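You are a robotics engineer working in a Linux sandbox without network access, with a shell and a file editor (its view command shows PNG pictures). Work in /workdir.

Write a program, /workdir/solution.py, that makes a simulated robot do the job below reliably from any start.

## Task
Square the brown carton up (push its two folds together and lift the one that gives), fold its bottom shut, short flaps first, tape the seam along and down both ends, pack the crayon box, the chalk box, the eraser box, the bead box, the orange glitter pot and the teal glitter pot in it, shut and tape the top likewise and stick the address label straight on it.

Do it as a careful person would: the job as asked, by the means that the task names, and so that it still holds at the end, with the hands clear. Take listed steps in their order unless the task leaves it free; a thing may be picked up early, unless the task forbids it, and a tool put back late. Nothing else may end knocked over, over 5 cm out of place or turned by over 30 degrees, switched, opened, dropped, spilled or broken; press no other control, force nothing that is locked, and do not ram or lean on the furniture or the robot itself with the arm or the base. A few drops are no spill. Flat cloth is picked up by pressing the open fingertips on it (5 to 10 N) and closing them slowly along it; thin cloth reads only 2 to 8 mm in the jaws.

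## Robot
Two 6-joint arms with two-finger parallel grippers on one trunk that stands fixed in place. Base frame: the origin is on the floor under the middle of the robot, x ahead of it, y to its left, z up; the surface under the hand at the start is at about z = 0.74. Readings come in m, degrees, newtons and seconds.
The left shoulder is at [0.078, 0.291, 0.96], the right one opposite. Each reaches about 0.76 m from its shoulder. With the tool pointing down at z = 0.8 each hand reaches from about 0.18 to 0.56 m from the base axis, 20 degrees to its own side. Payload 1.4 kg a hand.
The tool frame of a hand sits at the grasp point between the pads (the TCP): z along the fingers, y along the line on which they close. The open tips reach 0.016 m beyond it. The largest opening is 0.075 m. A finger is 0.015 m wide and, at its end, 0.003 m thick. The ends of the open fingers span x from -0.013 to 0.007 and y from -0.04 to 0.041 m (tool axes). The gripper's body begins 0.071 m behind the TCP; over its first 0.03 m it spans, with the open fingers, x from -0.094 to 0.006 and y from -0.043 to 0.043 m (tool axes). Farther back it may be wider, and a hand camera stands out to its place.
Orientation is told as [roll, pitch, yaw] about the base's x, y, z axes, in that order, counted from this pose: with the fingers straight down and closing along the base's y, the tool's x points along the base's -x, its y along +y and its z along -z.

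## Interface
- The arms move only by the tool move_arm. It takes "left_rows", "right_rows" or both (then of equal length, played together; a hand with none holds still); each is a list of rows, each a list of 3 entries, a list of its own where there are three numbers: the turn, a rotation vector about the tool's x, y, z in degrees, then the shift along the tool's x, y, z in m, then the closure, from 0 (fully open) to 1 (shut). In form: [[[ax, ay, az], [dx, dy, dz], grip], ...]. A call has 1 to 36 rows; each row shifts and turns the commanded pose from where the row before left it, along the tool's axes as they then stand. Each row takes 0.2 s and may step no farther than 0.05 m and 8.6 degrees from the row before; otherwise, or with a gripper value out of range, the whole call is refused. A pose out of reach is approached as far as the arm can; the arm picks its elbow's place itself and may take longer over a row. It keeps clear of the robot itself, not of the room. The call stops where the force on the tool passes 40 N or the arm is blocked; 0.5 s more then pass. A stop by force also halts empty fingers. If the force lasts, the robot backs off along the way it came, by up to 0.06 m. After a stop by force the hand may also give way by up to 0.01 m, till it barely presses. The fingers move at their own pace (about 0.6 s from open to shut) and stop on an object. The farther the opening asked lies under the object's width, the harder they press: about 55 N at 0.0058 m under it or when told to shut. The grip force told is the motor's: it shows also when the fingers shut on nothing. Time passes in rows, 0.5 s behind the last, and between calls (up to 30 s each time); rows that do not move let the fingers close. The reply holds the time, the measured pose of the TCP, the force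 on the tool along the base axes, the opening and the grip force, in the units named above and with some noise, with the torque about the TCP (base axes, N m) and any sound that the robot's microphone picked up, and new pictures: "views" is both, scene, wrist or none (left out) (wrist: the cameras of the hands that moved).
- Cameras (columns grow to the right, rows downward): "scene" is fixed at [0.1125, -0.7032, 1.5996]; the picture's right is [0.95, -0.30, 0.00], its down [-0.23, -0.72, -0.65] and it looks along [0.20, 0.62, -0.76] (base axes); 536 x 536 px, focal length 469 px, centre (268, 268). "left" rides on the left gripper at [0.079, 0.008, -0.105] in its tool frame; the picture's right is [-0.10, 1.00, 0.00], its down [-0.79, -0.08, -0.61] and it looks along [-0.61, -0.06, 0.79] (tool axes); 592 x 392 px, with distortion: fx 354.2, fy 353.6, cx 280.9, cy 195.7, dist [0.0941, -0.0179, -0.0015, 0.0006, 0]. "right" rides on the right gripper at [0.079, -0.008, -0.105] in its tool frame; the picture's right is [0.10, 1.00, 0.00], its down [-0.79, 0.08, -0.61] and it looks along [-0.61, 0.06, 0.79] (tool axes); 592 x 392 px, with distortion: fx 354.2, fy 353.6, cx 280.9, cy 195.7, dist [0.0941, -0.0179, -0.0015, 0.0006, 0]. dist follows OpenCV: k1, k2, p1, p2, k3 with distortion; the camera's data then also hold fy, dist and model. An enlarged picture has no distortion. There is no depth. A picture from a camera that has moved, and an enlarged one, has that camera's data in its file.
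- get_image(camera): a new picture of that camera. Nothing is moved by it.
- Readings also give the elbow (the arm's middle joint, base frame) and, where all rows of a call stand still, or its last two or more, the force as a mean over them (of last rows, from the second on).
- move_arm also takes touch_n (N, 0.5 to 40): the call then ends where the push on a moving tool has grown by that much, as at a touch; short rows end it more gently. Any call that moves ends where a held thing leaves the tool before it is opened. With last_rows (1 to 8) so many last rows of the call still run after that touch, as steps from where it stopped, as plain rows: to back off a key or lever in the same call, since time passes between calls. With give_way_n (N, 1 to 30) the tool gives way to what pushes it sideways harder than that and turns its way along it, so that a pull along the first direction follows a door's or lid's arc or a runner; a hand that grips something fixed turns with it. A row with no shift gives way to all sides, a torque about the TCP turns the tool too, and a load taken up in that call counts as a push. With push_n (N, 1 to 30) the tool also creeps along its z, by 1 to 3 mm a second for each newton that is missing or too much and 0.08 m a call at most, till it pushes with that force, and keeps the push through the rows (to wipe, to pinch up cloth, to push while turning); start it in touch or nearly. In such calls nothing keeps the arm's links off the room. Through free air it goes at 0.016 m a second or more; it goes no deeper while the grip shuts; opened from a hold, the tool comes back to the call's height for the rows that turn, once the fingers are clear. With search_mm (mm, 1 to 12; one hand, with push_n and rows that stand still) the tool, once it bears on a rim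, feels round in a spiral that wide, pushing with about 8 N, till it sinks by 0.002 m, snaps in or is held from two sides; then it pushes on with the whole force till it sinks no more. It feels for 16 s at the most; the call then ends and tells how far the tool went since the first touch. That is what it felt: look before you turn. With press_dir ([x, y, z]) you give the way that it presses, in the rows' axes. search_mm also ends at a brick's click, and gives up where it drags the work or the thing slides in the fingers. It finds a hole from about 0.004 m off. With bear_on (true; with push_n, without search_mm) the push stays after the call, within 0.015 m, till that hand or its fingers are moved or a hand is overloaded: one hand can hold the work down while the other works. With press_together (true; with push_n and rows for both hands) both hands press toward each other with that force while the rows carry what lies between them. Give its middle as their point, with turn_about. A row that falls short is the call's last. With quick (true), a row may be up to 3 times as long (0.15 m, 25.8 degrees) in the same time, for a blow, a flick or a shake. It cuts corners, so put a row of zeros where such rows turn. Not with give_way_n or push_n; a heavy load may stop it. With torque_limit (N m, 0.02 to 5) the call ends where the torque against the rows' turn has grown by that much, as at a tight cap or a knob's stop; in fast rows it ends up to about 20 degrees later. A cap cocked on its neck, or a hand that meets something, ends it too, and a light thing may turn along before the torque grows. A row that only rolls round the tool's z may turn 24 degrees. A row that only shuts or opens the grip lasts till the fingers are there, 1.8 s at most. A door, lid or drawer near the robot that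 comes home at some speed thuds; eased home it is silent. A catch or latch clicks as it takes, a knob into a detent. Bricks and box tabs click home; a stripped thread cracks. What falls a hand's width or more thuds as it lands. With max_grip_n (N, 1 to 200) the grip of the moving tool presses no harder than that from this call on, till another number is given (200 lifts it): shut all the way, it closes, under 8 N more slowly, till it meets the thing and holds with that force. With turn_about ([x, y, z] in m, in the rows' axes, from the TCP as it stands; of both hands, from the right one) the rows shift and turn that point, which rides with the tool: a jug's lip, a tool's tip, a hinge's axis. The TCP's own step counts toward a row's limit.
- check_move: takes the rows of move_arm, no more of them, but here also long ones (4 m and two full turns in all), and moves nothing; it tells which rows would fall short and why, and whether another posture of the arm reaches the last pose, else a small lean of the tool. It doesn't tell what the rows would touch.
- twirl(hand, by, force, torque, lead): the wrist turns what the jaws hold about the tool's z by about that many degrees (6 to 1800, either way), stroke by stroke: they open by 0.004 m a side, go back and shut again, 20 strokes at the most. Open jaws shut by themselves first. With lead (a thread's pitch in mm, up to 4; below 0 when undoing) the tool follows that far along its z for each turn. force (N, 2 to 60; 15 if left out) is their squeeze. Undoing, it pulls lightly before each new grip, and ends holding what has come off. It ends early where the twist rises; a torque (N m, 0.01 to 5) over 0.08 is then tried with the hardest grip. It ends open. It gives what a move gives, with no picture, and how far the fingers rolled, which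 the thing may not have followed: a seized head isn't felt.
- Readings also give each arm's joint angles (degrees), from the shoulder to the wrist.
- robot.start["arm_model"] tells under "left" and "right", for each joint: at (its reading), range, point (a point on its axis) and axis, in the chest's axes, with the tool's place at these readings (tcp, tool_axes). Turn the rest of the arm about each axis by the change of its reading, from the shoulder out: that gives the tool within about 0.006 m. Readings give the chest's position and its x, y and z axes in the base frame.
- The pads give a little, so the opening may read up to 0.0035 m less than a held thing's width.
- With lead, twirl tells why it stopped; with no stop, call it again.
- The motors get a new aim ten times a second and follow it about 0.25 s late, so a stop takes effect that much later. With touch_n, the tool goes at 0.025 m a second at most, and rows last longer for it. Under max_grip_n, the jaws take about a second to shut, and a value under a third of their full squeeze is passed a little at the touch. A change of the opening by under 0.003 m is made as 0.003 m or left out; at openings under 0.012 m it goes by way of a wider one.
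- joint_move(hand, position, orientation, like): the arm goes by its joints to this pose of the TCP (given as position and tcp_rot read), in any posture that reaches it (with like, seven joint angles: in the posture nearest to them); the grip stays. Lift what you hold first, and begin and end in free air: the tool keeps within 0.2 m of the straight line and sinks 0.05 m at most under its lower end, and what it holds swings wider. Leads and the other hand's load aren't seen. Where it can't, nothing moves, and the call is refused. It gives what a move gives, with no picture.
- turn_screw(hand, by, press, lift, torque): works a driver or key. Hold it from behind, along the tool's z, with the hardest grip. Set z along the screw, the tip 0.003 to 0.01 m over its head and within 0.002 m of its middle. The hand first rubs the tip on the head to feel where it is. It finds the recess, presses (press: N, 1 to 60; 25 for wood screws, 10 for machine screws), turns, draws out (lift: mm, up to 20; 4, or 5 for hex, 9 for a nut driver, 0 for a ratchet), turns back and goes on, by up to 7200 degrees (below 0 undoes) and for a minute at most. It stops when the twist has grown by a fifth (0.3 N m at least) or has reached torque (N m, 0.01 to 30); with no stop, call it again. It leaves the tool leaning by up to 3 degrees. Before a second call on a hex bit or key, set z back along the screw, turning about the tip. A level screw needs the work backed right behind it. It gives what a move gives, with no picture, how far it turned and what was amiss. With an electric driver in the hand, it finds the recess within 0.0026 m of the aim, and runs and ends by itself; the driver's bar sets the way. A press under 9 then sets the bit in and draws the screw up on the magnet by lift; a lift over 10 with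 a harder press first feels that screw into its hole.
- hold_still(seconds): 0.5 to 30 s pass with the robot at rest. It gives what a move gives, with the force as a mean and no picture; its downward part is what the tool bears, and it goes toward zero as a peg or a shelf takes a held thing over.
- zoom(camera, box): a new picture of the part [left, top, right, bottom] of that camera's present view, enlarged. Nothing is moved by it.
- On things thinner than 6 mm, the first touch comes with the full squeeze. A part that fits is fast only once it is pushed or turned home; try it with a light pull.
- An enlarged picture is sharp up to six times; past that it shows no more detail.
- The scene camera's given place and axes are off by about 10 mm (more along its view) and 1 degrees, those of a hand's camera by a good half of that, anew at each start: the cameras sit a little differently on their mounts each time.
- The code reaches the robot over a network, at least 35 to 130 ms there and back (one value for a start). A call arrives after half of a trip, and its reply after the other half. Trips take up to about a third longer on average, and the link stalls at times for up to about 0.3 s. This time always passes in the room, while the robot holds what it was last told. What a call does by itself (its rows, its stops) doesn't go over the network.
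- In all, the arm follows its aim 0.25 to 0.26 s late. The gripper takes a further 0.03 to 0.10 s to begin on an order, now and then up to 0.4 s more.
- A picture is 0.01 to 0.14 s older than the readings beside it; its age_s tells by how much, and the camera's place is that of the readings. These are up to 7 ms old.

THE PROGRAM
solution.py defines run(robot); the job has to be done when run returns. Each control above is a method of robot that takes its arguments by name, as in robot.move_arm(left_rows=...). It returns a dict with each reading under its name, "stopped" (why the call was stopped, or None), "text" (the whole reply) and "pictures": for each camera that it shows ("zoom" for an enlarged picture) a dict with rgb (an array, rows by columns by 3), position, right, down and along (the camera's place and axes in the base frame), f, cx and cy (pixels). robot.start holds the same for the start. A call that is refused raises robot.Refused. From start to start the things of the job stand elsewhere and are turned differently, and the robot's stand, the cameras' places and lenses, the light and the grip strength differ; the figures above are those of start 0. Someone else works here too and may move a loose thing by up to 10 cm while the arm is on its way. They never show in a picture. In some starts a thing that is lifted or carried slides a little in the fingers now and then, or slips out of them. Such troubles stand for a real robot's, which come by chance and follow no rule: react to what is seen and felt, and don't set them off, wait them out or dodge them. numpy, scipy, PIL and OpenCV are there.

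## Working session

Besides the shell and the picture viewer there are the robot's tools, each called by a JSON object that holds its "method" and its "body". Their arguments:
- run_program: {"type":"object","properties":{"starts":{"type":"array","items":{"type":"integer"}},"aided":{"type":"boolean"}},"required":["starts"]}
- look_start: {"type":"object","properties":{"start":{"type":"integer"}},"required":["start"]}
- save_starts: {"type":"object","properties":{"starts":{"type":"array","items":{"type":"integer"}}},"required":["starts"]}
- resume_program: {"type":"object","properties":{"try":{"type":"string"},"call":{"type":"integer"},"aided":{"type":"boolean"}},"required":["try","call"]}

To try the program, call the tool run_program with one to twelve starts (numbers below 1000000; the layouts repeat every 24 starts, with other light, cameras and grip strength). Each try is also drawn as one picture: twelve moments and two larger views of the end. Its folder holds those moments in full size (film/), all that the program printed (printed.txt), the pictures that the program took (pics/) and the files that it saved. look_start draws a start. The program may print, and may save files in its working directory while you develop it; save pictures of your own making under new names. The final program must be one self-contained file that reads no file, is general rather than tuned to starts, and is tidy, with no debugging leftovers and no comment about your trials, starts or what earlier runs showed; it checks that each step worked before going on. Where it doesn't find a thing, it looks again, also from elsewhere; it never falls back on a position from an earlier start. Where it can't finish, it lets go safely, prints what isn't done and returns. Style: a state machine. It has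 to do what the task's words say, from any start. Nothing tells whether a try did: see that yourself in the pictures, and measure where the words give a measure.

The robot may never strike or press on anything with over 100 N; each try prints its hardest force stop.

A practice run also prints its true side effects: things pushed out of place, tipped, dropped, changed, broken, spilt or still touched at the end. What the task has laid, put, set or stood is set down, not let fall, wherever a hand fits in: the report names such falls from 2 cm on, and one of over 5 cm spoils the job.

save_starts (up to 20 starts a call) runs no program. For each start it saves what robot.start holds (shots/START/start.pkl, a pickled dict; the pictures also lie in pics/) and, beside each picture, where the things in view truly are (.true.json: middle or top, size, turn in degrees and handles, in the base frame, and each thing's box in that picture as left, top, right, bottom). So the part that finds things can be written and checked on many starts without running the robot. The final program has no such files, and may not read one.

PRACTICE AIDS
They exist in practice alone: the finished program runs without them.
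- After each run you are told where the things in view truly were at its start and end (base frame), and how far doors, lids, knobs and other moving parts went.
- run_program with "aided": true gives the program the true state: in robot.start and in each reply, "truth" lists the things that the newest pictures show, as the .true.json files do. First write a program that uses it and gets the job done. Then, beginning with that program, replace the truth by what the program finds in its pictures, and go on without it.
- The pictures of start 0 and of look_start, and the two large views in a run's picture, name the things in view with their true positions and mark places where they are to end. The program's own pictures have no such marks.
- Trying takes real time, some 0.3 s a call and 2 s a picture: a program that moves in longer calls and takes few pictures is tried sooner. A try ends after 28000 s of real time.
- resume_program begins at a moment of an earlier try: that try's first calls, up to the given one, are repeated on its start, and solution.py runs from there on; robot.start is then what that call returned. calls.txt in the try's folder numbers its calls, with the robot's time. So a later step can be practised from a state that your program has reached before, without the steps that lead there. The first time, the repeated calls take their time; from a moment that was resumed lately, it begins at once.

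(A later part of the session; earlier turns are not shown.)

View /workdir/tmp/m.png

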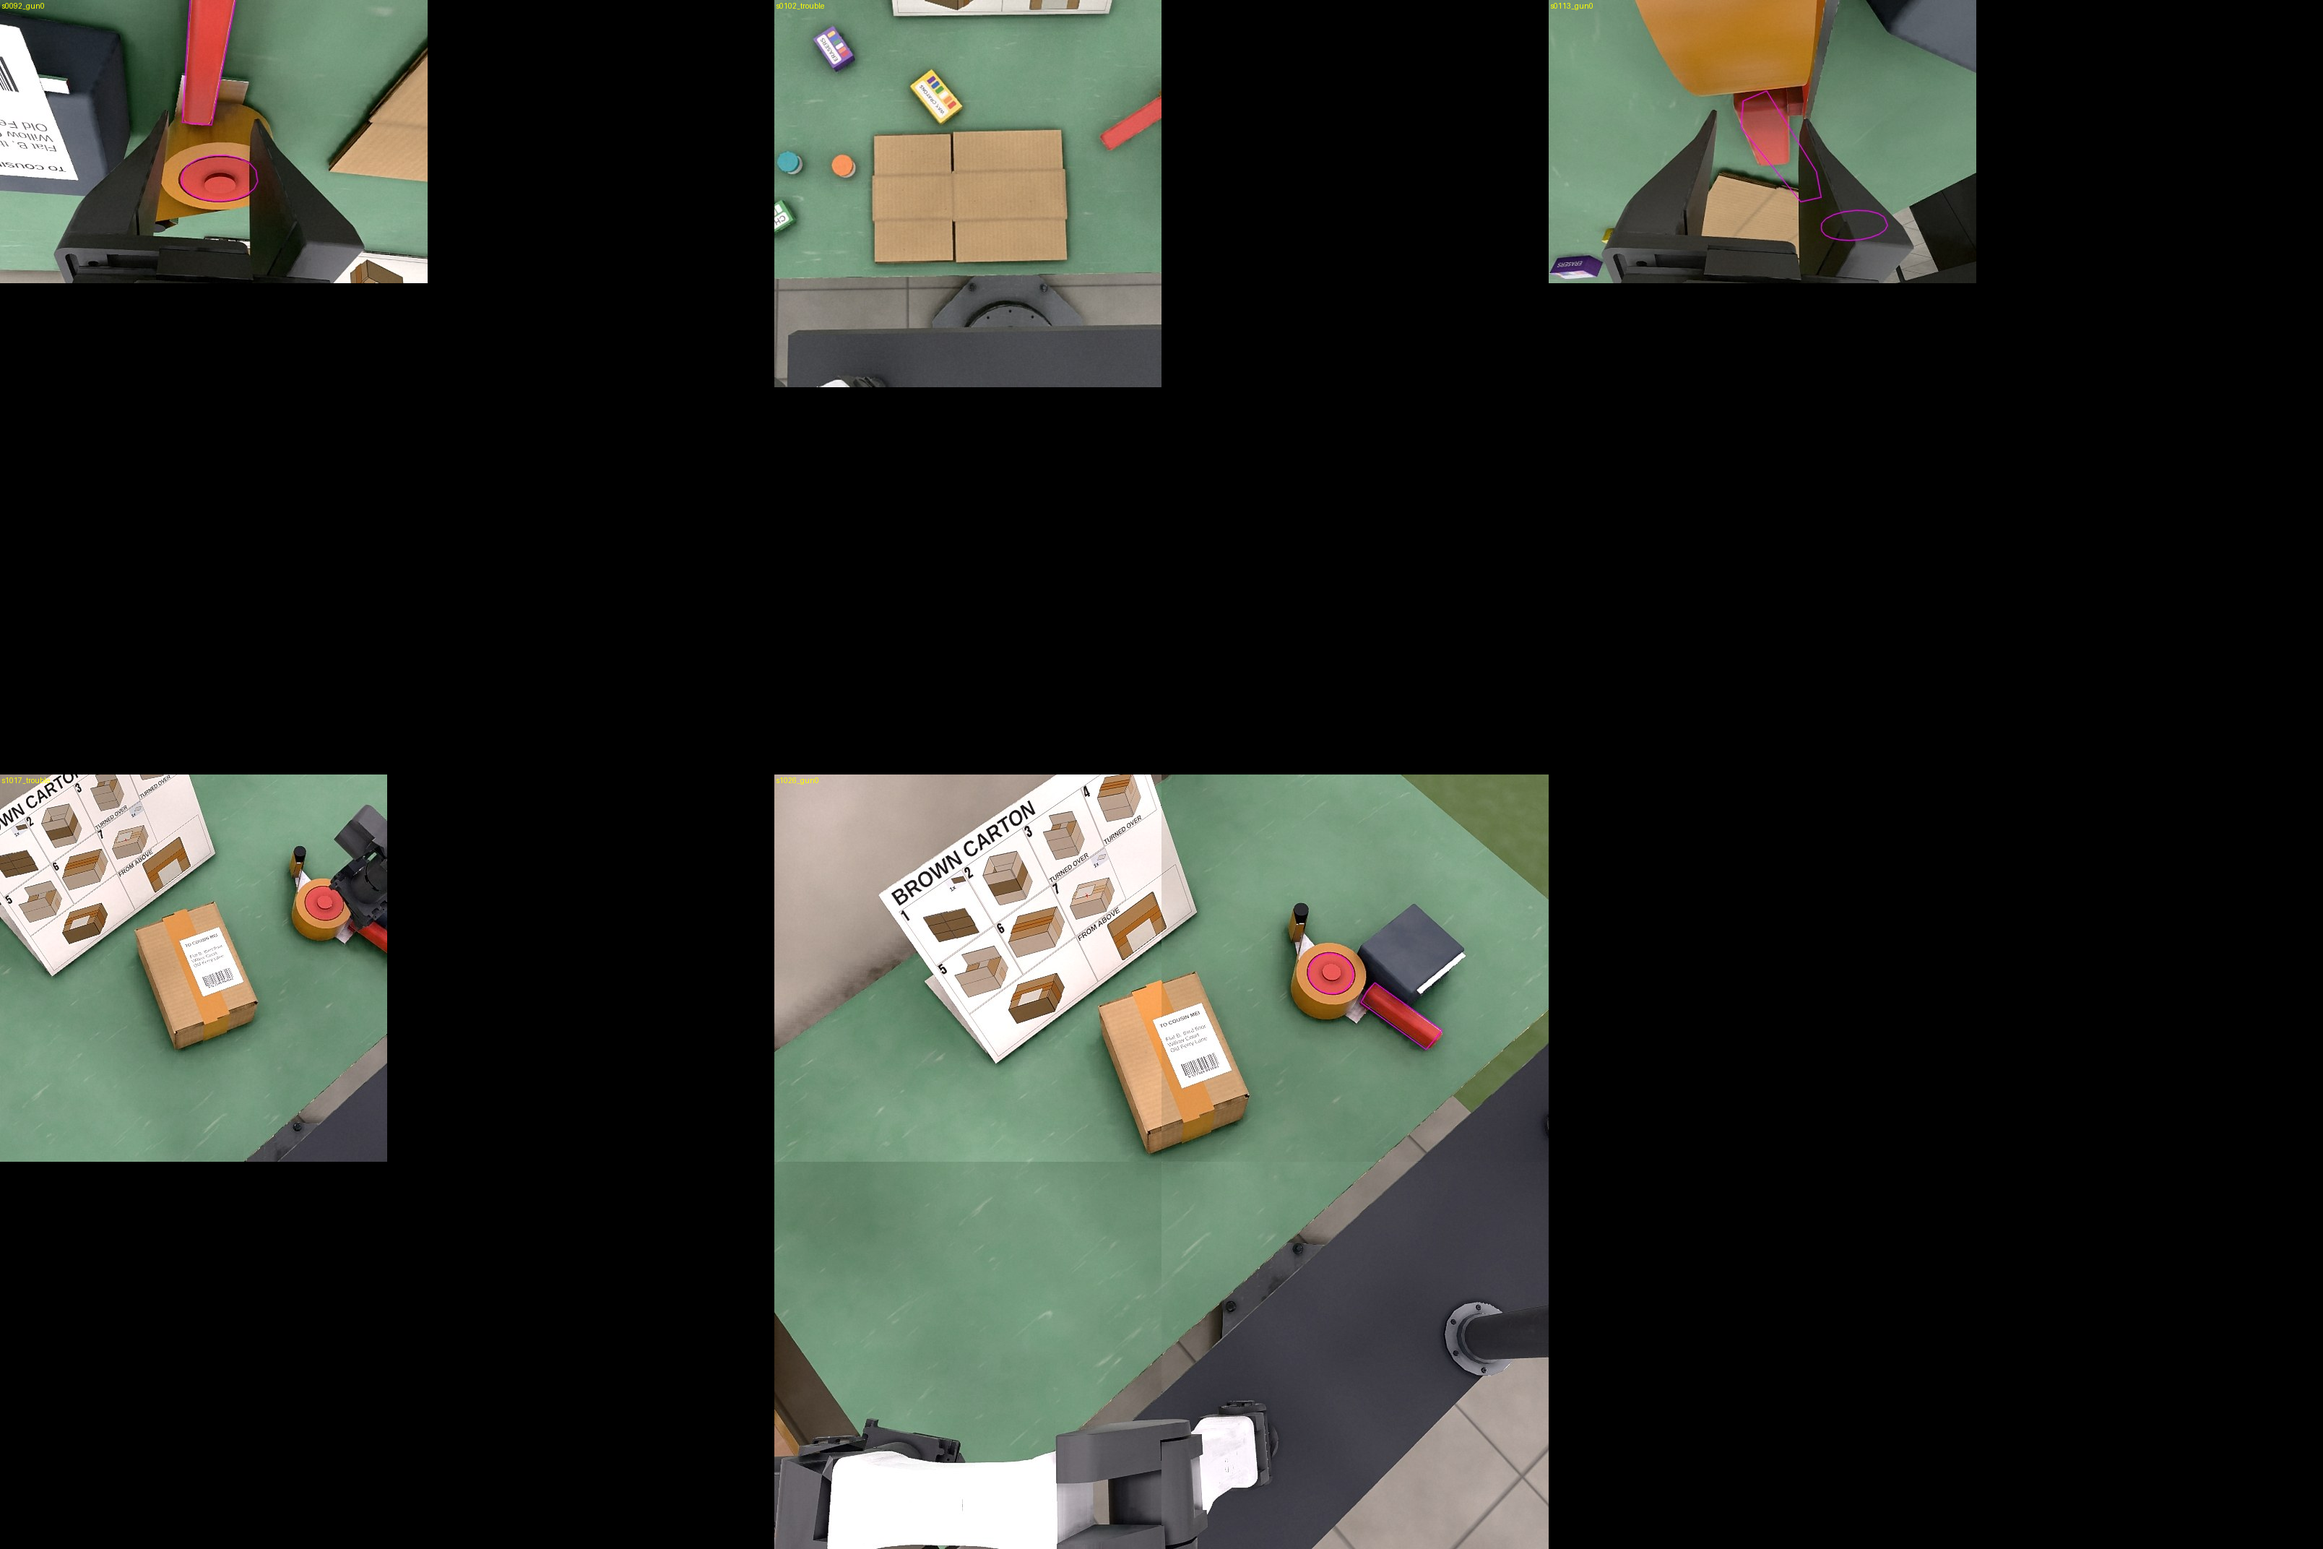

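```bash
cd /workdir && cat > dev/z1.py <<'EOF'
SNAPS = True
def experiment(job, body):
    job.gun_grip = job.fetch_gun()
    def shot(tag):
        a = body.right; G = a.pose @ a.held
        c = body.look(G.p, .2); keep(c, tag, [p for l in layers_at(LOOKS['gun'], G) for p in l]); t = SPY.truth.get('red tape gun')
        log('  ', tag, 'believed', ints(1000 * (G @ vec(0, 0, .029))), round(G.yaw), 'tilt', ints(rotvec(G.R @ rot(Z, -G.yaw))), 'w%.1f' % (1000 * a.width), 'F', SPY.last['right_grip_force'], '|', t and (ints(1000 * vec(*t['centre'])), t.get('yaw'), t.get('tilt'), t['call'] - SPY.calls))
    shot('lifted')
    job.gun_rest = gun_rest(body, job.gun_grip, job.zones() + body.surroundings, job.eyes.on_table)
    play = body.play
    def chunks(paths, **o):
        path = paths['right']
        for k in range(0, len(path), 3):
            play({'right': path[k:k + 3]}, **o); shot('row%d' % (k + 3))
    body.play = chunks
    body.travel('right', (job.gun_rest @ body.right.held.inverse()).shifted(.07 * Z))
EOF
bash dev/b.sh dev/z1.py 148_start228/90
```

```text
resume: runs/148_start228/ck_0090_shift_gun.pkl at 125.8
```

{"method": "resume_program", "body": {"try": "148_start228", "call": 90, "aided": true}}

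```text
start 228: the program ran to its end; ended at 152 s after 16 calls; force stops 0; side effects: none; picture: runs/149_start228/film.png
truly, at the start (base frame, m): brown carton middle [0.397, 0.204, 0.742], turned -90.0 degrees; crayon box middle [0.587, 0.189, 0.75], turned 38.0 degrees; brown carton inside top [0.357, 0.204, 0.818], turned -90.0 degrees; chalk box middle [0.353, 0.5, 0.752], turned 122.0 degrees; eraser box middle [0.683, 0.383, 0.754], turned 34.0 degrees; bead box middle [0.46, 0.548, 0.755], turned -141.0 degrees; orange glitter pot middle [0.454, 0.361, 0.761], turned 73.0 degrees; teal glitter pot middle [0.462, 0.461, 0.761], turned 142.0 degrees; address label middle [0.425, -0.325, 0.815], turned -90.0 degrees; brown carton back bottom flap middle [0.314, 0.054, 0.751], turned to 0.0 degrees (shut 90.0, open 0.0); brown carton back wall middle [0.398, 0.054, 0.751], turned to 178.0 degrees (shut 90.0, open 0.0); brown carton left bottom flap middle [0.317, 0.234, 0.748], turned to 0.0 degrees (shut 90.0, open 0.0); brown carton front bottom flap middle [0.313, 0.204, 0.742], turned to 0.0 degrees (shut 90.0, open 0.0); brown carton back top flap middle [0.482, 0.055, 0.751], turned to 0.0 degrees (shut 90.0, open 0.0); brown carton left wall middle [0.397, 0.234, 0.748], turned to 2.0 degrees (shut 90.0, open 0.0); brown carton left top flap middle [0.476, 0.235, 0.748], turned to 0.0 degrees (shut 90.0, open 0.0)
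truly, at the end (base frame, m): brown carton middle [0.397, 0.204, 0.742], turned -90.0 degrees; crayon box middle [0.587, 0.189, 0.75], turned 38.0 degrees; brown carton inside top [0.357, 0.204, 0.818], turned -90.0 degrees; chalk box middle [0.353, 0.5, 0.752], turned 122.0 degrees; eraser box middle [0.683, 0.383, 0.754], turned 34.0 degrees; bead box middle [0.46, 0.548, 0.755], turned -141.0 degrees; orange glitter pot middle [0.454, 0.361, 0.761], turned 73.0 degrees; teal glitter pot middle [0.462, 0.461, 0.761], turned 142.0 degrees; address label middle [0.425, -0.325, 0.815], turned -90.0 degrees; red tape gun middle [0.511, -0.362, 0.85], turned -1.0 degrees; label feeder middle [0.451, -0.325, 0.777], turned -90.0 degrees; brown carton left bottom flap middle [0.317, 0.234, 0.748], turned to 0.0 degrees (shut 90.0, open 0.0); brown carton left wall middle [0.397, 0.234, 0.748], turned to 2.0 degrees (shut 90.0, open 0.0); brown carton front bottom flap middle [0.313, 0.204, 0.742], turned to 0.0 degrees (shut 90.0, open 0.0)
truly, parts that move: brown carton back bottom flap turns from 90 (shut) to 0 (open) degrees: 0 at the start, 0 to 0 on the way, 0 at the end; brown carton back wall turns from 90 (shut) to 0 (open) degrees: 178 at the start, 178 to 178 on the way, 178 at the end; brown carton left bottom flap turns from 90 (shut) to 0 (open) degrees: 0 at the start, 0 to 0 on the way, 0 at the end; brown carton front bottom flap turns from 90 (shut) to 0 (open) degrees: 0 at the start, 0 to 0 on the way, 0 at the end; brown carton back top flap turns from 90 (shut) to 0 (open) degrees: 0 at the start, 0 to 0 on the way, 0 at the end; brown carton left wall turns from 90 (shut) to 0 (open) degrees: 2 at the start, 2 to 2 on the way, 2 at the end; brown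 carton left top flap turns from 90 (shut) to 0 (open) degrees: 0 at the start, 0 to 0 on the way, 0 at the end; brown carton front top flap turns from 90 (shut) to 0 (open) degrees: 0 at the start, 0 to 0 on the way, 0 at the end
failed: run_path>.Trouble: stopped in row 3 (right hand): the held thing left the tool; the commanded pose is now the measured 

state shift_gun todo 10
```

```bash
cd /workdir && head -12 runs/149_start228/log.txt | cut -c1-220; python3 dev/mont.py tmp/m.png 4 .7 runs/149_start228/s*lifted.jpg runs/149_start228/s*row*.jpg
```

```text
   #92 gun (466,-187) 2 o0.91 c1.62 s0.60 err (2,-1) 0
#99 t138 gun r (410,-205,745) e(-1,1,0) r(0,0,0) f(1,0,-8) w22 F6 L(16,9,-14)
   lifted believed (466,-189,833) 2 tilt (0,0,0) w21.8 F 51.2 | ('(465,-186,832)', 2.0, 1, 0)
  gun rest [ 0.315 -0.495  0.74 ] 30 32 25 40
   row3 believed (462,-190,872) 2 tilt (0,0,0) w21.8 F 50.6 | ('(460,-187,871)', 2.0, 0, 0)
   row6 believed (484,-257,909) 7 tilt (-2,-5,0) w21.8 F 50.8 | ('(484,-256,909)', 7.0, 6, 0)
  #106 t152 move_arm !! stopped in row 3 (right hand): the held thing left the tool; the commanded pose is now the measured one stopped in row 3 (right hand): the held thing left the tool; the commanded pose is now the m
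Traceback (most recent call last):
  File "solution.py", line 3434, in run
    experiment(job, job.body)
    ~~~~~~~~~~^^^^^^^^^^^^^^^
  File "solution.py", line 3465, in experiment
```

View /workdir/tmp/m.png

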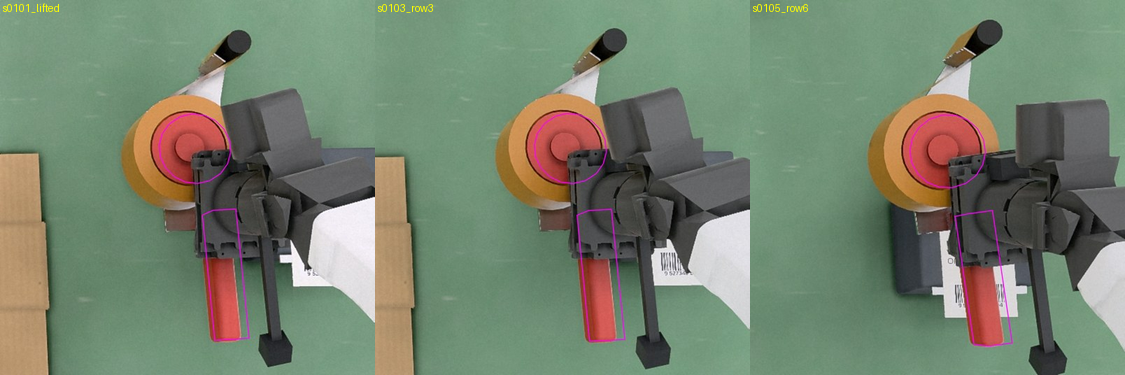

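```bash
cd /workdir && W=200 bash dev/r.sh 148_start216 | tail -48
```

```text
  slide 6 of 6 (20,79,-15,20,-79,-15) (135,135,135,135,135,135)
  #911 t1680 move_arm !! stopped in row 4 (left hand): the force on the tool passed its limit at 40 N (the readings are from after the stop); the commanded pose is now the measured one stopped in row 
#911 t1680 trouble l (512,7,763) e(0,0,0) r(0,0,0) f(0,0,0) w0 F3 L(0,0,0) | r (413,-135,774) e(0,0,0) r(0,0,0) f(0,0,0) w0 F2 L(0,0,0)
   #912 trouble T(442,-59,787) -38  Kb:90 Fb:90 Lb:90
TROUBLE label stopped in row 4 (left hand): the force on the tool passed its limit at 40 N (the readings are from  @label:3215>slide_carton:3159>slide:1352>move:723>play:674
== label #921 t1698 wall 2363
   #922 carton (444,-56,788) -37 th90 (90,90,90,90) o0.97 c1.93 s1.00 | 
   #924 feeder (409,-485) -12 o0.98 c1.66 s0.87 err (3,4) 1
  label (235,191,202) (440,30) -37 (-60, -1) (10, 30) (180, 10, 0)
  attitudes (18,21,23,23,23,23) (-13,-73,-67) (-13,-73,-67)
  attitudes (18,18,19,20,21,22) (43,75,-50) (43,75,-50)
  slide 6 of 6 (0,79,-15,0,-79,-15) (137,137,137,137,137,137)
#929 t1724 clamp l (492,13,767) e(-3,1,-7) r(0,1,0) f(-4,-8,1) w0 F10 L(-10,9,-10) | r (395,-119,773) e(1,2,0) r(0,0,0) f(7,9,-2) w0 F12 L(16,-9,-24)
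#930 t1725 clamp l (492,12,767) e(-3,1,-7) r(0,1,0) f(-4,-8,1) w0 F12 L(-10,9,-10) | r (395,-119,773) e(1,2,0) r(0,0,0) f(7,9,-2) w0 F13 L(16,-9,-24)
#931 t1726 clamp l (489,27,765) e(-5,-1,-8) r(0,1,0) f(-6,-4,2) w0 F13 L(-10,9,10) | r (393,-105,771) e(-1,-1,-2) r(0,0,0) f(8,10,-2) w0 F13 L(16,-9,-24)
#932 t1727 clamp l (487,42,765) e(-6,-4,-8) r(0,1,0) f(-6,-4,2) w0 F12 L(-10,9,10) | r (387,-88,770) e(-6,-1,-4) r(0,1,0) f(9,11,-3) w0 F13 L(16,-9,-24)
#933 t1728 clamp l (487,61,765) e(-5,-2,-8) r(0,2,0) f(-6,-4,2) w0 F12 L(-10,9,10) | r (390,-71,770) e(-2,0,-3) r(0,0,0) f(8,11,-3) w0 F13 L(16,-9,-24)
#934 t1729 clamp l (486,75,766) e(-6,-5,-7) r(0,2,0) f(-6,-3,2) w0 F13 L(-10,9,10) | r (385,-55,768) e(-6,-1,-5) r(0,1,0) f(8,11,-3) w0 F13 L(16,-9,-24)
#935 t1730 clamp l (487,94,766) e(-4,-4,-8) r(0,1,0) f(-7,-4,1) w0 F10 L(-6,3,10) | r (388,-37,771) e(-2,-1,-2) r(0,0,0) f(9,13,-4) w0 F14 L(16,-9,-24)
   #937 carton (460,10,788) -35 th90 (90,90,90,90) o0.97 c1.89 s1.00 |  Kb:90 Fb:90
== label #938 t1740 wall 2413
   #939 carton (460,10,788) -35 th90 (90,90,90,90) o0.96 c1.89 s1.00 |  Kb:90 Fb:90 Lb:90
   #941 feeder (408,-486) -13 o0.98 c1.65 s0.88 err (2,3) 0
  label (119,191,202) (460,10) -35 (-80, -1) (10, 30) (180, 10, 10)
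    label taken (-1,-2,103) yaw 6.8 tilt 33
== stick_label #949 t1768 wall 2445
    label laid (19,3,26) yaw -3.5 tilt 35
   #959 label (11,1,0) 8.0 o0.80 c1.29 s0.98
  attitude left (32,33,19) (16,-13,-98)
== smooth_label #970 t1817 wall 2519
   #971 carton (461,11,788) -36 th90 (90,90,90,90) o0.77 c1.58 s1.00 | 
   #972 label (6,-6,0) 4.0 o0.81 c1.25 s1.00
  attitude left (22,16,22,22,22,22,22,19) (15,-85,-50)
  attitude right (30,35,28,35,32,35,32,35,28,42,32,39,32) (20,35,-91)
   stroke (-57,0,1)
   stroke (-59,-27,1)
   stroke (-70,39,2)
   #991 carton (459,10,788) -37 th90 (90,90,90,90) o0.75 c1.57 s1.00 | 
   #992 label (19,15,0) -13.0 o0.95 c1.60 s1.00
    label smoothed (-18,-17,-2) yaw -13.3 tilt 0
== return_gun #993 t1870 wall 2603
   #994 carton (459,10,788) -36 th90 (90,90,90,90) o0.75 c1.56 s1.00 | 
   #998 gun (254,-634) 21 o0.88 c1.57 s0.54 err (4,5) 1
#1003 t1887 gun r (209,-670,746) e(0,-1,1) r(0,0,0) f(-1,-1,-5) w22 F6 L(10,9,-10)
   #1012 gun (344,-272) 10 o0.89 c1.59 s0.48 err (4,4) 1
== None #1013 t1906 wall 2641
end #1013 t1906 wall 2641 ['stick the label on']
```

```bash
cd /workdir && W=200 bash dev/r.sh 148_start221 | tail -32; cat src/g6_label.py
```

```text
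   #651 carton (472,-47,788) -38 th90 (0,1,2,1) o0.91 c1.87 s1.00 | 
       crayon box (44,-31,-31) -2 0
== centre #651 t1334 wall 1851
== pack #651 t1334 wall 1851
  grip chalk box True Grip(turn=180, along=np.float64(0.022000000000000002), height=np.float64(0.009000000000000001), tilt=38, skew=0, lean=0) 27
   #654 chalk box (506,574) 168 o0.38 c1.36 s1.11 err (5,0) 0
  grip chalk box True Grip(turn=180, along=np.float64(0.022000000000000002), height=np.float64(0.009000000000000001), tilt=38, skew=0, lean=0) 27
   gone? 8450 0.13
#666 t1357 shut l (527,571,746) e(-1,1,-3) r(0,0,0) f(0,0,0) w44 F6 L(16,-7,-10)
 
#673 above l (38,24,163) e(-1,-1,-4) r0 f(0,1,-1) w44 T(468,-50,787) -38 
#676 in l (71,31,-2) e(-4,0,-1) r1 f(4,0,-4) w44 T(467,-50,788) -37  Kb:90 Fb:90 Lb:90
#680 let go l (77,42,-18) e(3,4,7) r1 f(2,0,-5) w57 T(466,-54,788) -38  Kb:90 Fb:90 Lb:90
   in carton 63 0.93 (-4,56,282)
   #686 carton (470,-51,788) -39 th90 (0,1,2,1) o0.83 c1.74 s1.00 | 
       crayon box (44,-31,-31) -2 0
       chalk box (49,28,-29) 0 0
== centre #686 t1395 wall 1917
== pack #686 t1395 wall 1917
  grip eraser box True Grip(turn=0, along=np.float64(0.015000000000000003), height=np.float64(0.011), tilt=38, skew=0, lean=0) 16
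   #689 eraser box (640,463) 22 o0.42 c1.47 s1.73 err (3,1) 0
  grip eraser box True Grip(turn=0, along=np.float64(0.015000000000000003), height=np.float64(0.011), tilt=38, skew=0, lean=0) 17
   gone? 5782 0.1
#703 t1422 shut l (650,468,745) e(-3,-1,-6) r(0,0,0) f(-1,0,-1) w44 F8 L(20,-7,9)
  #704 t1426 move_arm !! stopped in row 5 (left hand): the held thing left the tool; the commanded pose is now the measured one stopped in row 5 (left hand): the held thing left the tool; the commande
  #705 t1426 move_arm !! stopped in row 1 (left hand): the held thing left the tool; the commanded pose is now the measured one stopped in row 1 (left hand): the held thing left the tool; the commande
#706 t1427 trouble l (649,468,796) e(-5,-1,-15) r(0,1,0) f(-5,-1,7) w0 F3 L(-10,-9,10) | r (128,-607,933) e(-3,-2,-1) r(0,0,-1) f(0,0,1) w74 F2 L(10,-9,10)
   #707 trouble  
TROUBLE pack the eraser box is not held @pack:3183>take:3006
== centre #712 t1434 wall 1947
end #712 t1434 wall 1947 ['pack the eraser box', 'pack the bead box', 'pack the orange glitter pot', 'pack the teal glitter pot', 'fold the top shut and tape it', 'stick the label on', 'put the tape g



# ---------------------------------------------------------------- the label
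#
# The label's frame: x from the end that stands out of the feeder to the other, z up.

LABEL = vec(.114, .076)
LABEL_HEIGHT, FREE_LENGTH = TABLE + .075, .101
LAYING = (48, 38, 28, 18, 10)


def feeder_under(label):
    return block(label, (-.033, -.06, -.075), (.085, .06, -.001))


def label_place(carton):
    return carton.pose @ level(0, -.028, HINGE_HEIGHT[LEFT] + SKIN, 0)


def labelling_spots(card, on_table):
    """Places for the shut carton that give the right arm more room to lay the label level."""
    cartons = [standing(x, y, yaw, upper=SHUT, lower=SHUT) for x in (.44, .475, .51) for y in (.03, .1) for yaw in (-37, -20)]
    return [carton for carton in cartons if on_table(carton.pose.p) > .11 and gap(carton.hull, [card]) > .03]


def put_finger(body, hand, points, carton, force, partners):
    """Press shut fingertips on the lid at the first of these points; give tool axes that suit them all."""
    arm = body.arms[hand]
    R = body.attitude(hand, [points[0] + .03 * Z, *points[::-1]], [TABLE_TOP] + body.surroundings,
                      [[carton.hull]] * (len(points) + 1), partners)
    if arm.force.any():
        body.move(**{hand: [FREE, arm.aimed.shifted(.04 * Z)]}, speed=.08)
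    body.approach(hand, tip_at(points[0] + .025 * Z, R), 1, 0)
    body.move(**{hand: [tip_at(points[0], R), -force * Z]}, speed=.05)
    return R


class Labelling:
    """The right hand pinches the label's free end, draws it off, and lays it from its other end on.

    The pinch has a bearing in the label's plane and one or the other finger on top. The hand cannot be
    held level, so the held end is pitched and twisted, at the feeder and over the lid, as far as needed.
    A twisted label lands askew, so the plan may choose one of the other places for the carton."""

    def __init__(self, body, label, carton, elsewhere=()):
        self.body, self.label, self.taken = body, label, False
        self.others = [TABLE_TOP] + [thing for name, thing in body.things.items() if name not in ("carton", "feeder")]
        bends, picks = [(pitch, twist) for pitch in (0, 10, 20, 30, 40) for twist in (0, 10, 20, 30, 38)], {}
        for pinch in [(bearing, flip) for bearing in range(-100, 101, 10) for flip in (1, -1)]:
            rooms = body.easiest("right", [self.drawing(pinch, *bend) for bend in bends], self.others + [carton.hull],
                                 width=.02, touched=[feeder_under(label)])
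            costs = crowding(rooms[:, None], 14) + [.01 * pitch ** 2 + .02 * twist ** 2 for pitch, twist in bends]
            if rooms[costs.argmin()] > -3:
                picks[pinch] = costs.min(), bends[costs.argmin()]
        plans = [self.plan(picks, carton, 0)]
        if plans[0][0] > 70:
            plans += [self.plan(picks, other, 60) for other in elsewhere]
        cost, self.carton, pinch, lay = min(plans, key=lambda plan: plan[0])
        if pinch is None:
            raise Trouble("the label is out of reach")
        log("  label", ints([min(plan[0], 999) for plan in plans]), ints(1000 * self.carton.pose.p[:2]), round(self.carton.pose.yaw), pinch, picks[pinch][1], lay)
        self.way = self.drawing(pinch, *picks[pinch][1])
        self.choose(pinch, *lay)

    def plan(self, picks, carton, extra):
        """The cost, the carton, the pinch and the bend of the best way to lay the label with the carton standing so."""
        body, self.carton = self.body, carton
        bends = [(turn, pitch, twist) for turn in (0, 180) for pitch in (10, 20, 30, 40) for twist in (0, 5, 10, 15, 22, 28)]
        steep, plans = ATTITUDES[ATTITUDES[:, 2, 2] < -.6][::2], [(np.inf, carton, None, None)]
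        for pinch, (cost, _) in picks.items():
            ways = [[self.choose(pinch, *bend).pose(LAYING[0], .012), self.pose(LAYING[-1]), self.off(.03)] for bend in bends]
            rooms = body.easiest("right", ways, self.others + [feeder_under(self.label)], width=.01, touched=[carton.hull])
            costs = crowding(rooms[:, None], 14) + [.04 * (pitch - 30) ** 2 + .3 * twist ** 2 for _, pitch, twist in bends]
            if rooms[costs.argmin()] > -3:
                self.choose(pinch, *bends[costs.argmin()])
                pin = body.ease("left", tip_at(self.pin, steep), width=0, touched=[carton.hull],
                                partner=body.right.angles(self.pose(LAYING[-1]))).max()
                plans.append((extra + cost + costs.min() + crowding(vec(pin), 16), carton, pinch, bends[costs.argmin()]))
        return min(plans, key=lambda plan: plan[0])

    @staticmethod
    def holding(point, pinch, pitch, twist):
        """The hand in the label's axes, with the middle of the held end at a point."""
        bearing, flip = pinch
        R = rot(Y, pitch) @ rot(X, -np.sign(bearing) * twist) @ rot(Z, bearing) @ axes(X, y=flip * Z)
        return tip_at(point - .021 * np.clip(bearing / 40, -1, 1) * Y, R)

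    def drawing(self, pinch, pitch, twist):
        """The hand before the label, on it, and drawing it out and up."""
        on = self.holding(-.045 * X, pinch, pitch, twist)
        *way, up = [self.label @ on.shifted(by) for by in
                    (-.03 * unit(on.R[:, 2] * vec(1, 1, 0)), 0, vec(-.02, 0, .015), vec(-.005, 0, .11))]
        return way + [up.turned(rot(np.cross(up.p - self.body.right.foot, Z), 18), up @ TIP)]

    def choose(self, pinch, turn, pitch, twist):
        self.hold = pinch, pitch, twist
        self.place = self.aim = label_place(self.carton).turned(rot(Z, turn), label_place(self.carton).p)
        return self

    @property
    def pin(self):
        return self.place @ vec(.032, 0, .001) + .012 * self.carton.pose.R[:, 1]

    def pose(self, slope, above=0.0):
        """The hand while the label slopes down to its place on the lid."""
        pinch, pitch, twist = self.hold
        held = vec(LABEL[0] / 2 - FREE_LENGTH * cos(slope), 0, FREE_LENGTH * sin(slope) + above + .0003 * twist)
        return self.aim @ self.holding(held, pinch, pitch, twist)

    def off(self, distance):
        """The hand when it has slid so far off the laid label."""
        pose = self.pose(LAYING[-1])
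        return pose.shifted(distance * (unit(-pose.R[:, 2] * vec(1, 1, 0) - self.place.R[:, 0]) + .27 * Z))

    def take(self):
        """Jaws that shut hard by the feeder's edge may stop the arm, but hold the label all the same."""
        body = self.body
        before, on, *drawn = self.way
        body.approach("right", before, closure(.03), 0)
        body.move(right=on, speed=.05)
        body.settle("right")
        self.taken = True
        with suppress(Trouble):
            body.move(right=[closure(.022), closure(.014), 1, 1, 1])
        body.move(right=[1, *drawn], speed=.04)

    def bring(self):
        self.aim = self.place
        self.body.right.carry(self.holding(np.zeros(3), self.hold[0], 0, 0).inverse(), vec((.04, 0, -.02, .045), (.08, 0, -.045, .045)))
        self.body.travel("right", self.pose(LAYING[0], .05), pace=.7)
        self.body.right.carry()
        self.lower()

    def lower(self):
        """Until the far end just lies on the lid, where it does not stick yet."""
        self.body.move(right=self.pose(LAYING[0], .012), speed=.08)
        self.body.settle("right")
        self.body.move(right=[self.pose(slope) for slope in LAYING[:3]], speed=.04)
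        self.body.settle("right", tries=1)

    def correct(self, seen):
        """Lift it off again and lay it so that what is seen comes to its place; tell whether the arm can."""
        lifted, before = self.pose(LAYING[1], .012), self.aim
        self.aim = self.place @ seen.inverse() @ before
        if not near(self.aim, self.place, .04, 16) or self.body.right.room(self.pose(LAYING[0], .012), self.pose(LAYING[-1])) < 0:
            self.aim = before
            return False
        self.body.move(right=lifted, speed=.04)
        self.lower()
        return True

    def stick(self):
        body = self.body
        body.move(right=[self.pose(slope) for slope in LAYING[3:]], speed=.04)
        put_finger(body, "left", [self.pin], self.carton, 11, [body.right.q])
        self.taken = False
        body.move(right=[closure(.016)] * 3)
        body.move(right=self.off(.045), speed=.04)
        body.move(left=[FREE, body.left.aimed.shifted(.04 * Z)], speed=.08)
        body.park("left", "right")


def smooth(body, carton, label):
    """The left hand holds the carton while the right one strokes the label down, toward the robot."""
    label = label.turned(rot(Z, 180 * (label.R[:, 0] @ carton.pose.R[:, 0] < 0)), label.p)
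    strokes = [[label @ vec(x, y, .001) for x in (.048, -.08)] for y in (0, -.025, .025)]
    ends = [point for stroke in strokes for point in stroke]
    put_finger(body, "left", [carton.pose @ vec(0, .055, HINGE_HEIGHT[LEFT] + SKIN)], carton, 14,
               body.right.angles(stack([tip_at(point, pointing(60, 25)) for point in ends])))
    R = put_finger(body, "right", ends, carton, 5, [body.left.q])
    for k, (start, end) in enumerate(strokes):
        if k:
            body.move(right=[tip_at(start + .015 * Z, R), tip_at(start, R), -5 * Z], speed=.08)
        body.move(right=(tip_at(end, R), 2 * unit(end - start) - 5 * Z), speed=.06); log("   stroke", ints(1000 * label.local(body.right.tip)))
        body.move(right=(tip_at(end + .015 * Z, R), FREE), speed=.08)
    body.move(left=[FREE, body.left.aimed.shifted(.04 * Z)], speed=.08)
```

```bash
cd /workdir && sed -i 's/drive(job, (), 4)/drive(job, (), 12)/' dev/y1.py; ls runs/148_start216/s09[4-9]*; python3 dev/mont.py tmp/m.png 3 .8 runs/148_start216/s09*label_taken.jpg runs/148_start216/s09*label_laid.jpg runs/148_start216/s09*label_fit.jpg runs/148_start216/s09*label_smoothed.jpg; for n in 219 222 224 225 226 229 232 235 237; do echo "-- $n"; grep -E "^ +label |^ +#[0-9]+ label " runs/148_start$n/log.txt | cut -c1-110; done
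```

```text
runs/148_start216/s0941_feeder0.jpg
runs/148_start216/s0949_label_taken.jpg
runs/148_start216/s0958_label_laid.jpg
runs/148_start216/s0959_label_fit.jpg
runs/148_start216/s0971_smooth_label0.jpg
runs/148_start216/s0972_label_fit.jpg
runs/148_start216/s0991_smooth_label0.jpg
runs/148_start216/s0992_label_fit.jpg
runs/148_start216/s0993_label_smoothed.jpg
runs/148_start216/s0994_return_gun0.jpg
runs/148_start216/s0998_gun0.jpg
-- 219
  label (37) (472,-56) -32 (-50, 1) (40, 20) (180, 40, 5)
    label taken (-25,8,73) yaw -9.6 tilt 42
    label laid (19,3,28) yaw 3.7 tilt 29
   #908 label (2,1,0) 4.3 o0.93 c1.50 s0.97
   #916 label (0,-2,0) 1.1 o0.92 c1.48 s0.97
   #929 label (-1,-1,0) 1.1 o0.96 c1.53 s1.00
   #952 label (0,-1,0) 1.1 o0.96 c1.54 s1.00
    label smoothed (-9,-3,-2) yaw 0.6 tilt 0
-- 222
  label (177,170,143,128,121,142,117,121,103,120,98,110,99) (510,30) -20 (50, 1) (40, 20) (0, 20, 5)
  label (41) (506,28) -18 (60, 1) (30, 30) (0, 30, 5)
    label taken (-13,-9,72) yaw 10.3 tilt 49
    label laid (13,0,27) yaw 1.4 tilt 30
   #965 label (0,2,0) 1.0 o0.95 c1.57 s0.95
   #978 label (-3,-1,0) 0.0 o0.95 c1.54 s1.00
   #1000 label (-3,-1,0) 1.3 o0.95 c1.53 s1.00
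    label smoothed (2,-3,-2) yaw 1.3 tilt 0
-- 224
  label (26) (457,-55) -33 (30, -1) (30, 0) (0, 30, 0)
    label taken (-23,-7,81) yaw -1.5 tilt 29
    label laid (0,-7,25) yaw 0.3 tilt 29
   #917 label (1,-1,0) 0.3 o0.93 c1.49 s0.97
   #928 label (-1,0,0) -0.1 o0.94 c1.50 s1.00
   #951 label (-1,-1,0) -0.2 o0.94 c1.51 s1.00
    label smoothed (-9,-6,-2) yaw -0.5 tilt 0
-- 225
  label (115,142,160,118,112,115,153,102,117,120,121,102,112) (475,100) -37 (-70, -1) (10, 30) (180, 10, 5)
  label (42) (497,78) -39 (-70, -1) (10, 30) (180, 10, 5)
    label taken (-6,4,94) yaw 4.6 tilt 39
    label laid (4,1,28) yaw -4.3 tilt 30
   #931 label (0,-4,0) 3.2 o0.90 c1.44 s0.98
   #944 label (-2,-4,0) -2.4 o0.92 c1.47 s1.00
   #967 label (-3,-4,0) -2.5 o0.92 c1.47 s1.00
    label smoothed (5,1,-2) yaw -2.4 tilt 0
-- 226
  label (61) (476,-47) -40 (40, -1) (0, 38) (0, 30, 0)
    label taken (0,-10,98) yaw -15.3 tilt 55
    label laid (6,5,24) yaw 0.4 tilt 29
   #912 label (3,-1,0) -0.1 o0.91 c1.46 s0.97
   #925 label (3,0,0) -0.9 o0.92 c1.48 s1.00
   #948 label (2,-1,0) -0.7 o0.92 c1.47 s1.00
    label smoothed (-1,5,-2) yaw -0.2 tilt 0
-- 229
  label (109,173,169,173,169,169,136,125) (476,-52) -35 (40, -1) (10, 38) (0, 30, 0)
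    label taken (-4,-22,87) yaw 2.0 tilt 58
    label laid (11,5,26) yaw 1.9 tilt 31
   #910 label (-5,2,0) 2.6 o0.90 c1.45 s0.94
   #923 label (1,2,0) 1.9 o0.93 c1.49 s1.00
   #943 label (1,2,0) 1.8 o0.93 c1.49 s1.00
    label smoothed (8,5,-2) yaw 1.0 tilt 0
-- 232
  label (30) (459,-52) -33 (30, -1) (10, 38) (0, 30, 0)
    label taken (-13,-11,94) yaw 0.4 tilt 56
    label laid (4,-5,26) yaw 1.3 tilt 31
   #1001 label (1,-2,0) 0.1 o0.92 c1.47 s0.96
   #1014 label (0,-2,0) 0.2 o0.96 c1.53 s1.00
   #1037 label (-1,-2,0) 0.6 o0.96 c1.53 s1.00
    label smoothed (-6,-5,-2) yaw 0.7 tilt 0
-- 235
  label (159,181,158,128,124,146,120,119,109) (475,100) -20 (30, 1) (30, 10) (0, 10, 5)
  label (43) (526,77) -23 (60, 1) (20, 30) (0, 20, 5)
    label taken (-11,-7,89) yaw 1.6 tilt 42
    label laid (6,-1,26) yaw 4.6 tilt 29
   #1006 label (-2,1,0) 1.3 o0.96 c1.42 s0.95
   #1019 label (-9,1,0) 1.5 o0.95 c1.52 s1.00
   #1040 label (-9,1,0) 1.2 o0.95 c1.52 s1.00
    label smoothed (-8,-1,-2) yaw 0.9 tilt 0
-- 237
  label (187,193,203,132,124,166,127,126,113,127,106,107,107) (510,30) -20 (40, 1) (30, 20) (0, 20, 5)
  label (37) (512,25) -17 (40, 1) (30, 20) (0, 20, 5)
    label taken (-11,-3,82) yaw 6.1 tilt 43
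    label laid (9,2,28) yaw 4.1 tilt 31
   #940 label (2,0,0) 2.2 o0.91 c1.46 s0.97
   #951 label (-2,0,0) 1.3 o0.96 c1.54 s1.00
   #973 label (-1,0,0) 1.2 o0.96 c1.53 s1.00
    label smoothed (0,2,-2) yaw 1.5 tilt 0
```

View /workdir/tmp/m.png

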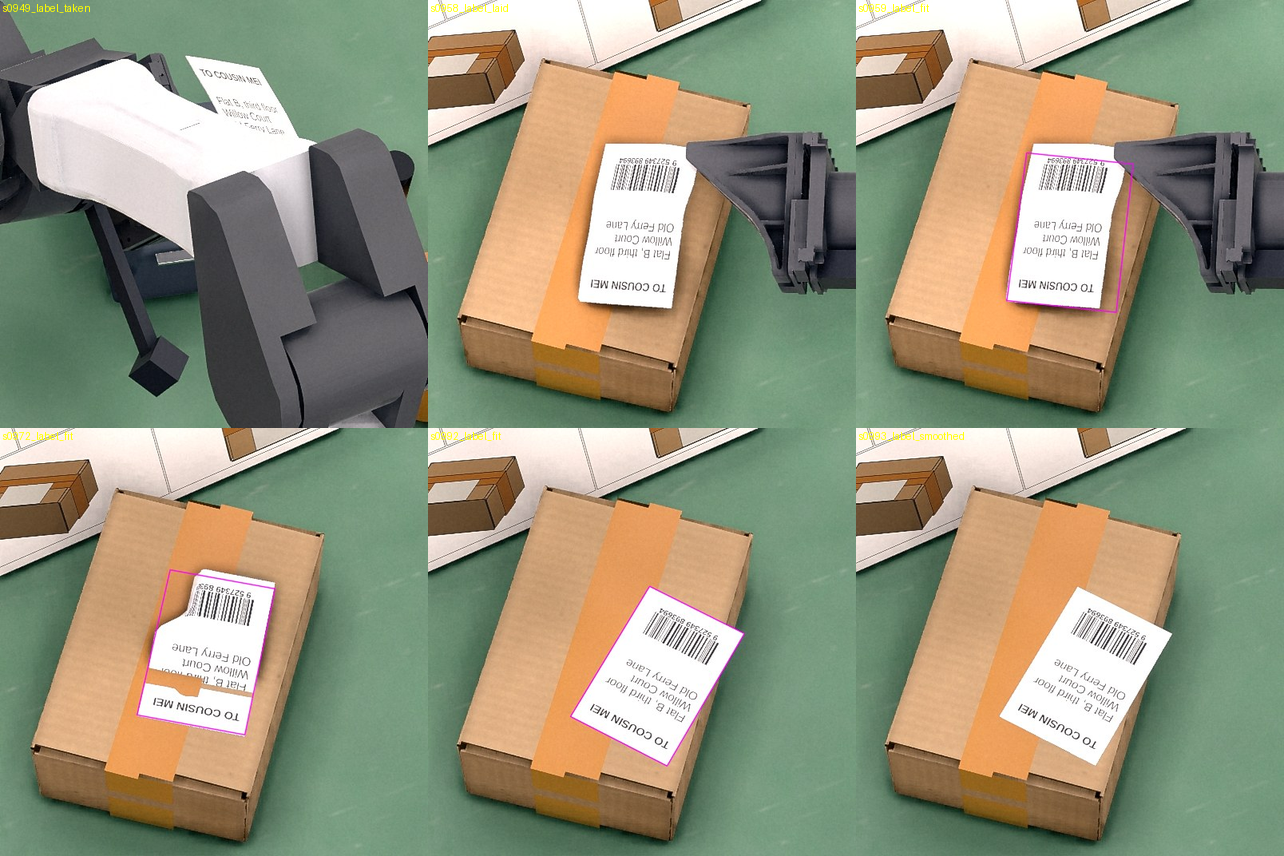

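```bash
cd /workdir && python3 dev/mont.py tmp/m.png 5 .55 $(for n in 219 222 224 225 226 229 232 235 237; do ls runs/148_start$n/s*label_laid.jpg; done) $(for n in 219 225 226 229 235; do ls runs/148_start$n/s*label_fit.jpg | tail -2 | head -1; done); for n in 73 76 83 89 90; do echo "-- $n"; grep -E "^ +label |^ +#[0-9]+ label " runs/147_start$n/log.txt | cut -c1-110; done
```

```text
-- 73
  label (np.float64(50.32825476405905), (-50, 1), (40, 20), (180, 40, 0))
    label taken (-18,-3,74) yaw -12.7 tilt 42
    label laid (4,-4,27) yaw -0.2 tilt 30
   #1242 label (0,-2,0) 1.1 o0.93 c1.49 s0.97
   #1255 label (-3,-3,0) 0.5 o0.95 c1.52 s1.00
    label smoothed (6,5,-2) yaw -0.2 tilt 0
   #1280 label (-3,-3,0) 0.3 o0.95 c1.52 s1.00
-- 76
  label (np.float64(71.71403712255511), (40, -1), (10, 38), (0, 30, 0))
    label taken (-14,-15,86) yaw 2.5 tilt 58
    label laid (3,1,24) yaw 2.6 tilt 28
   #1099 label (-1,1,0) 2.6 o0.94 c1.51 s0.97
   #1111 label (-3,2,0) 2.2 o0.95 c1.52 s1.00
    label smoothed (-5,2,-2) yaw 1.9 tilt 0
   #1134 label (-3,2,0) 2.6 o0.95 c1.52 s1.00
-- 83
  label (np.float64(23.818805816966112), (-50, 1), (30, 10), (180, 40, 0))
    label taken (-14,-8,74) yaw -8.8 tilt 34
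    label laid (5,-7,26) yaw -1.2 tilt 30
   #934 label (4,-6,0) -0.9 o0.93 c1.53 s0.98
   #947 label (3,-4,0) -0.5 o0.97 c1.55 s1.00
    label smoothed (4,2,-1) yaw -1.0 tilt 0
   #970 label (2,-3,0) -1.0 o0.97 c1.55 s1.00
-- 89
  label (np.float64(52.93236816761661), (-50, 1), (40, 30), (180, 40, 0))
    label taken (-16,8,71) yaw -10.8 tilt 45
    label laid (15,1,26) yaw 7.3 tilt 28
   #1017 label (9,-6,0) 8.6 o0.93 c1.60 s0.99
   #1025 label (-3,1,0) 0.1 o0.93 c1.62 s0.99
   #1038 label (-3,5,0) 0.2 o0.96 c1.65 s1.00
    label smoothed (5,-6,-2) yaw -0.3 tilt 0
   #1063 label (-4,7,0) 0.5 o0.95 c1.64 s1.00
-- 90
  label (np.float64(70.88460912406103), (90, 1), (0, 38), (0, 20, 20))
    label taken (-1,-5,100) yaw -14.0 tilt 35
    label laid (9,0,24) yaw 4.4 tilt 18
   #973 label (4,1,0) -4.0 o0.91 c1.15 s0.97
   #986 label (5,-6,0) -7.6 o0.93 c1.57 s1.00
    label smoothed (2,-8,-2) yaw -7.5 tilt 0
   #1011 label (5,-5,0) -7.3 o0.93 c1.55 s1.00
```

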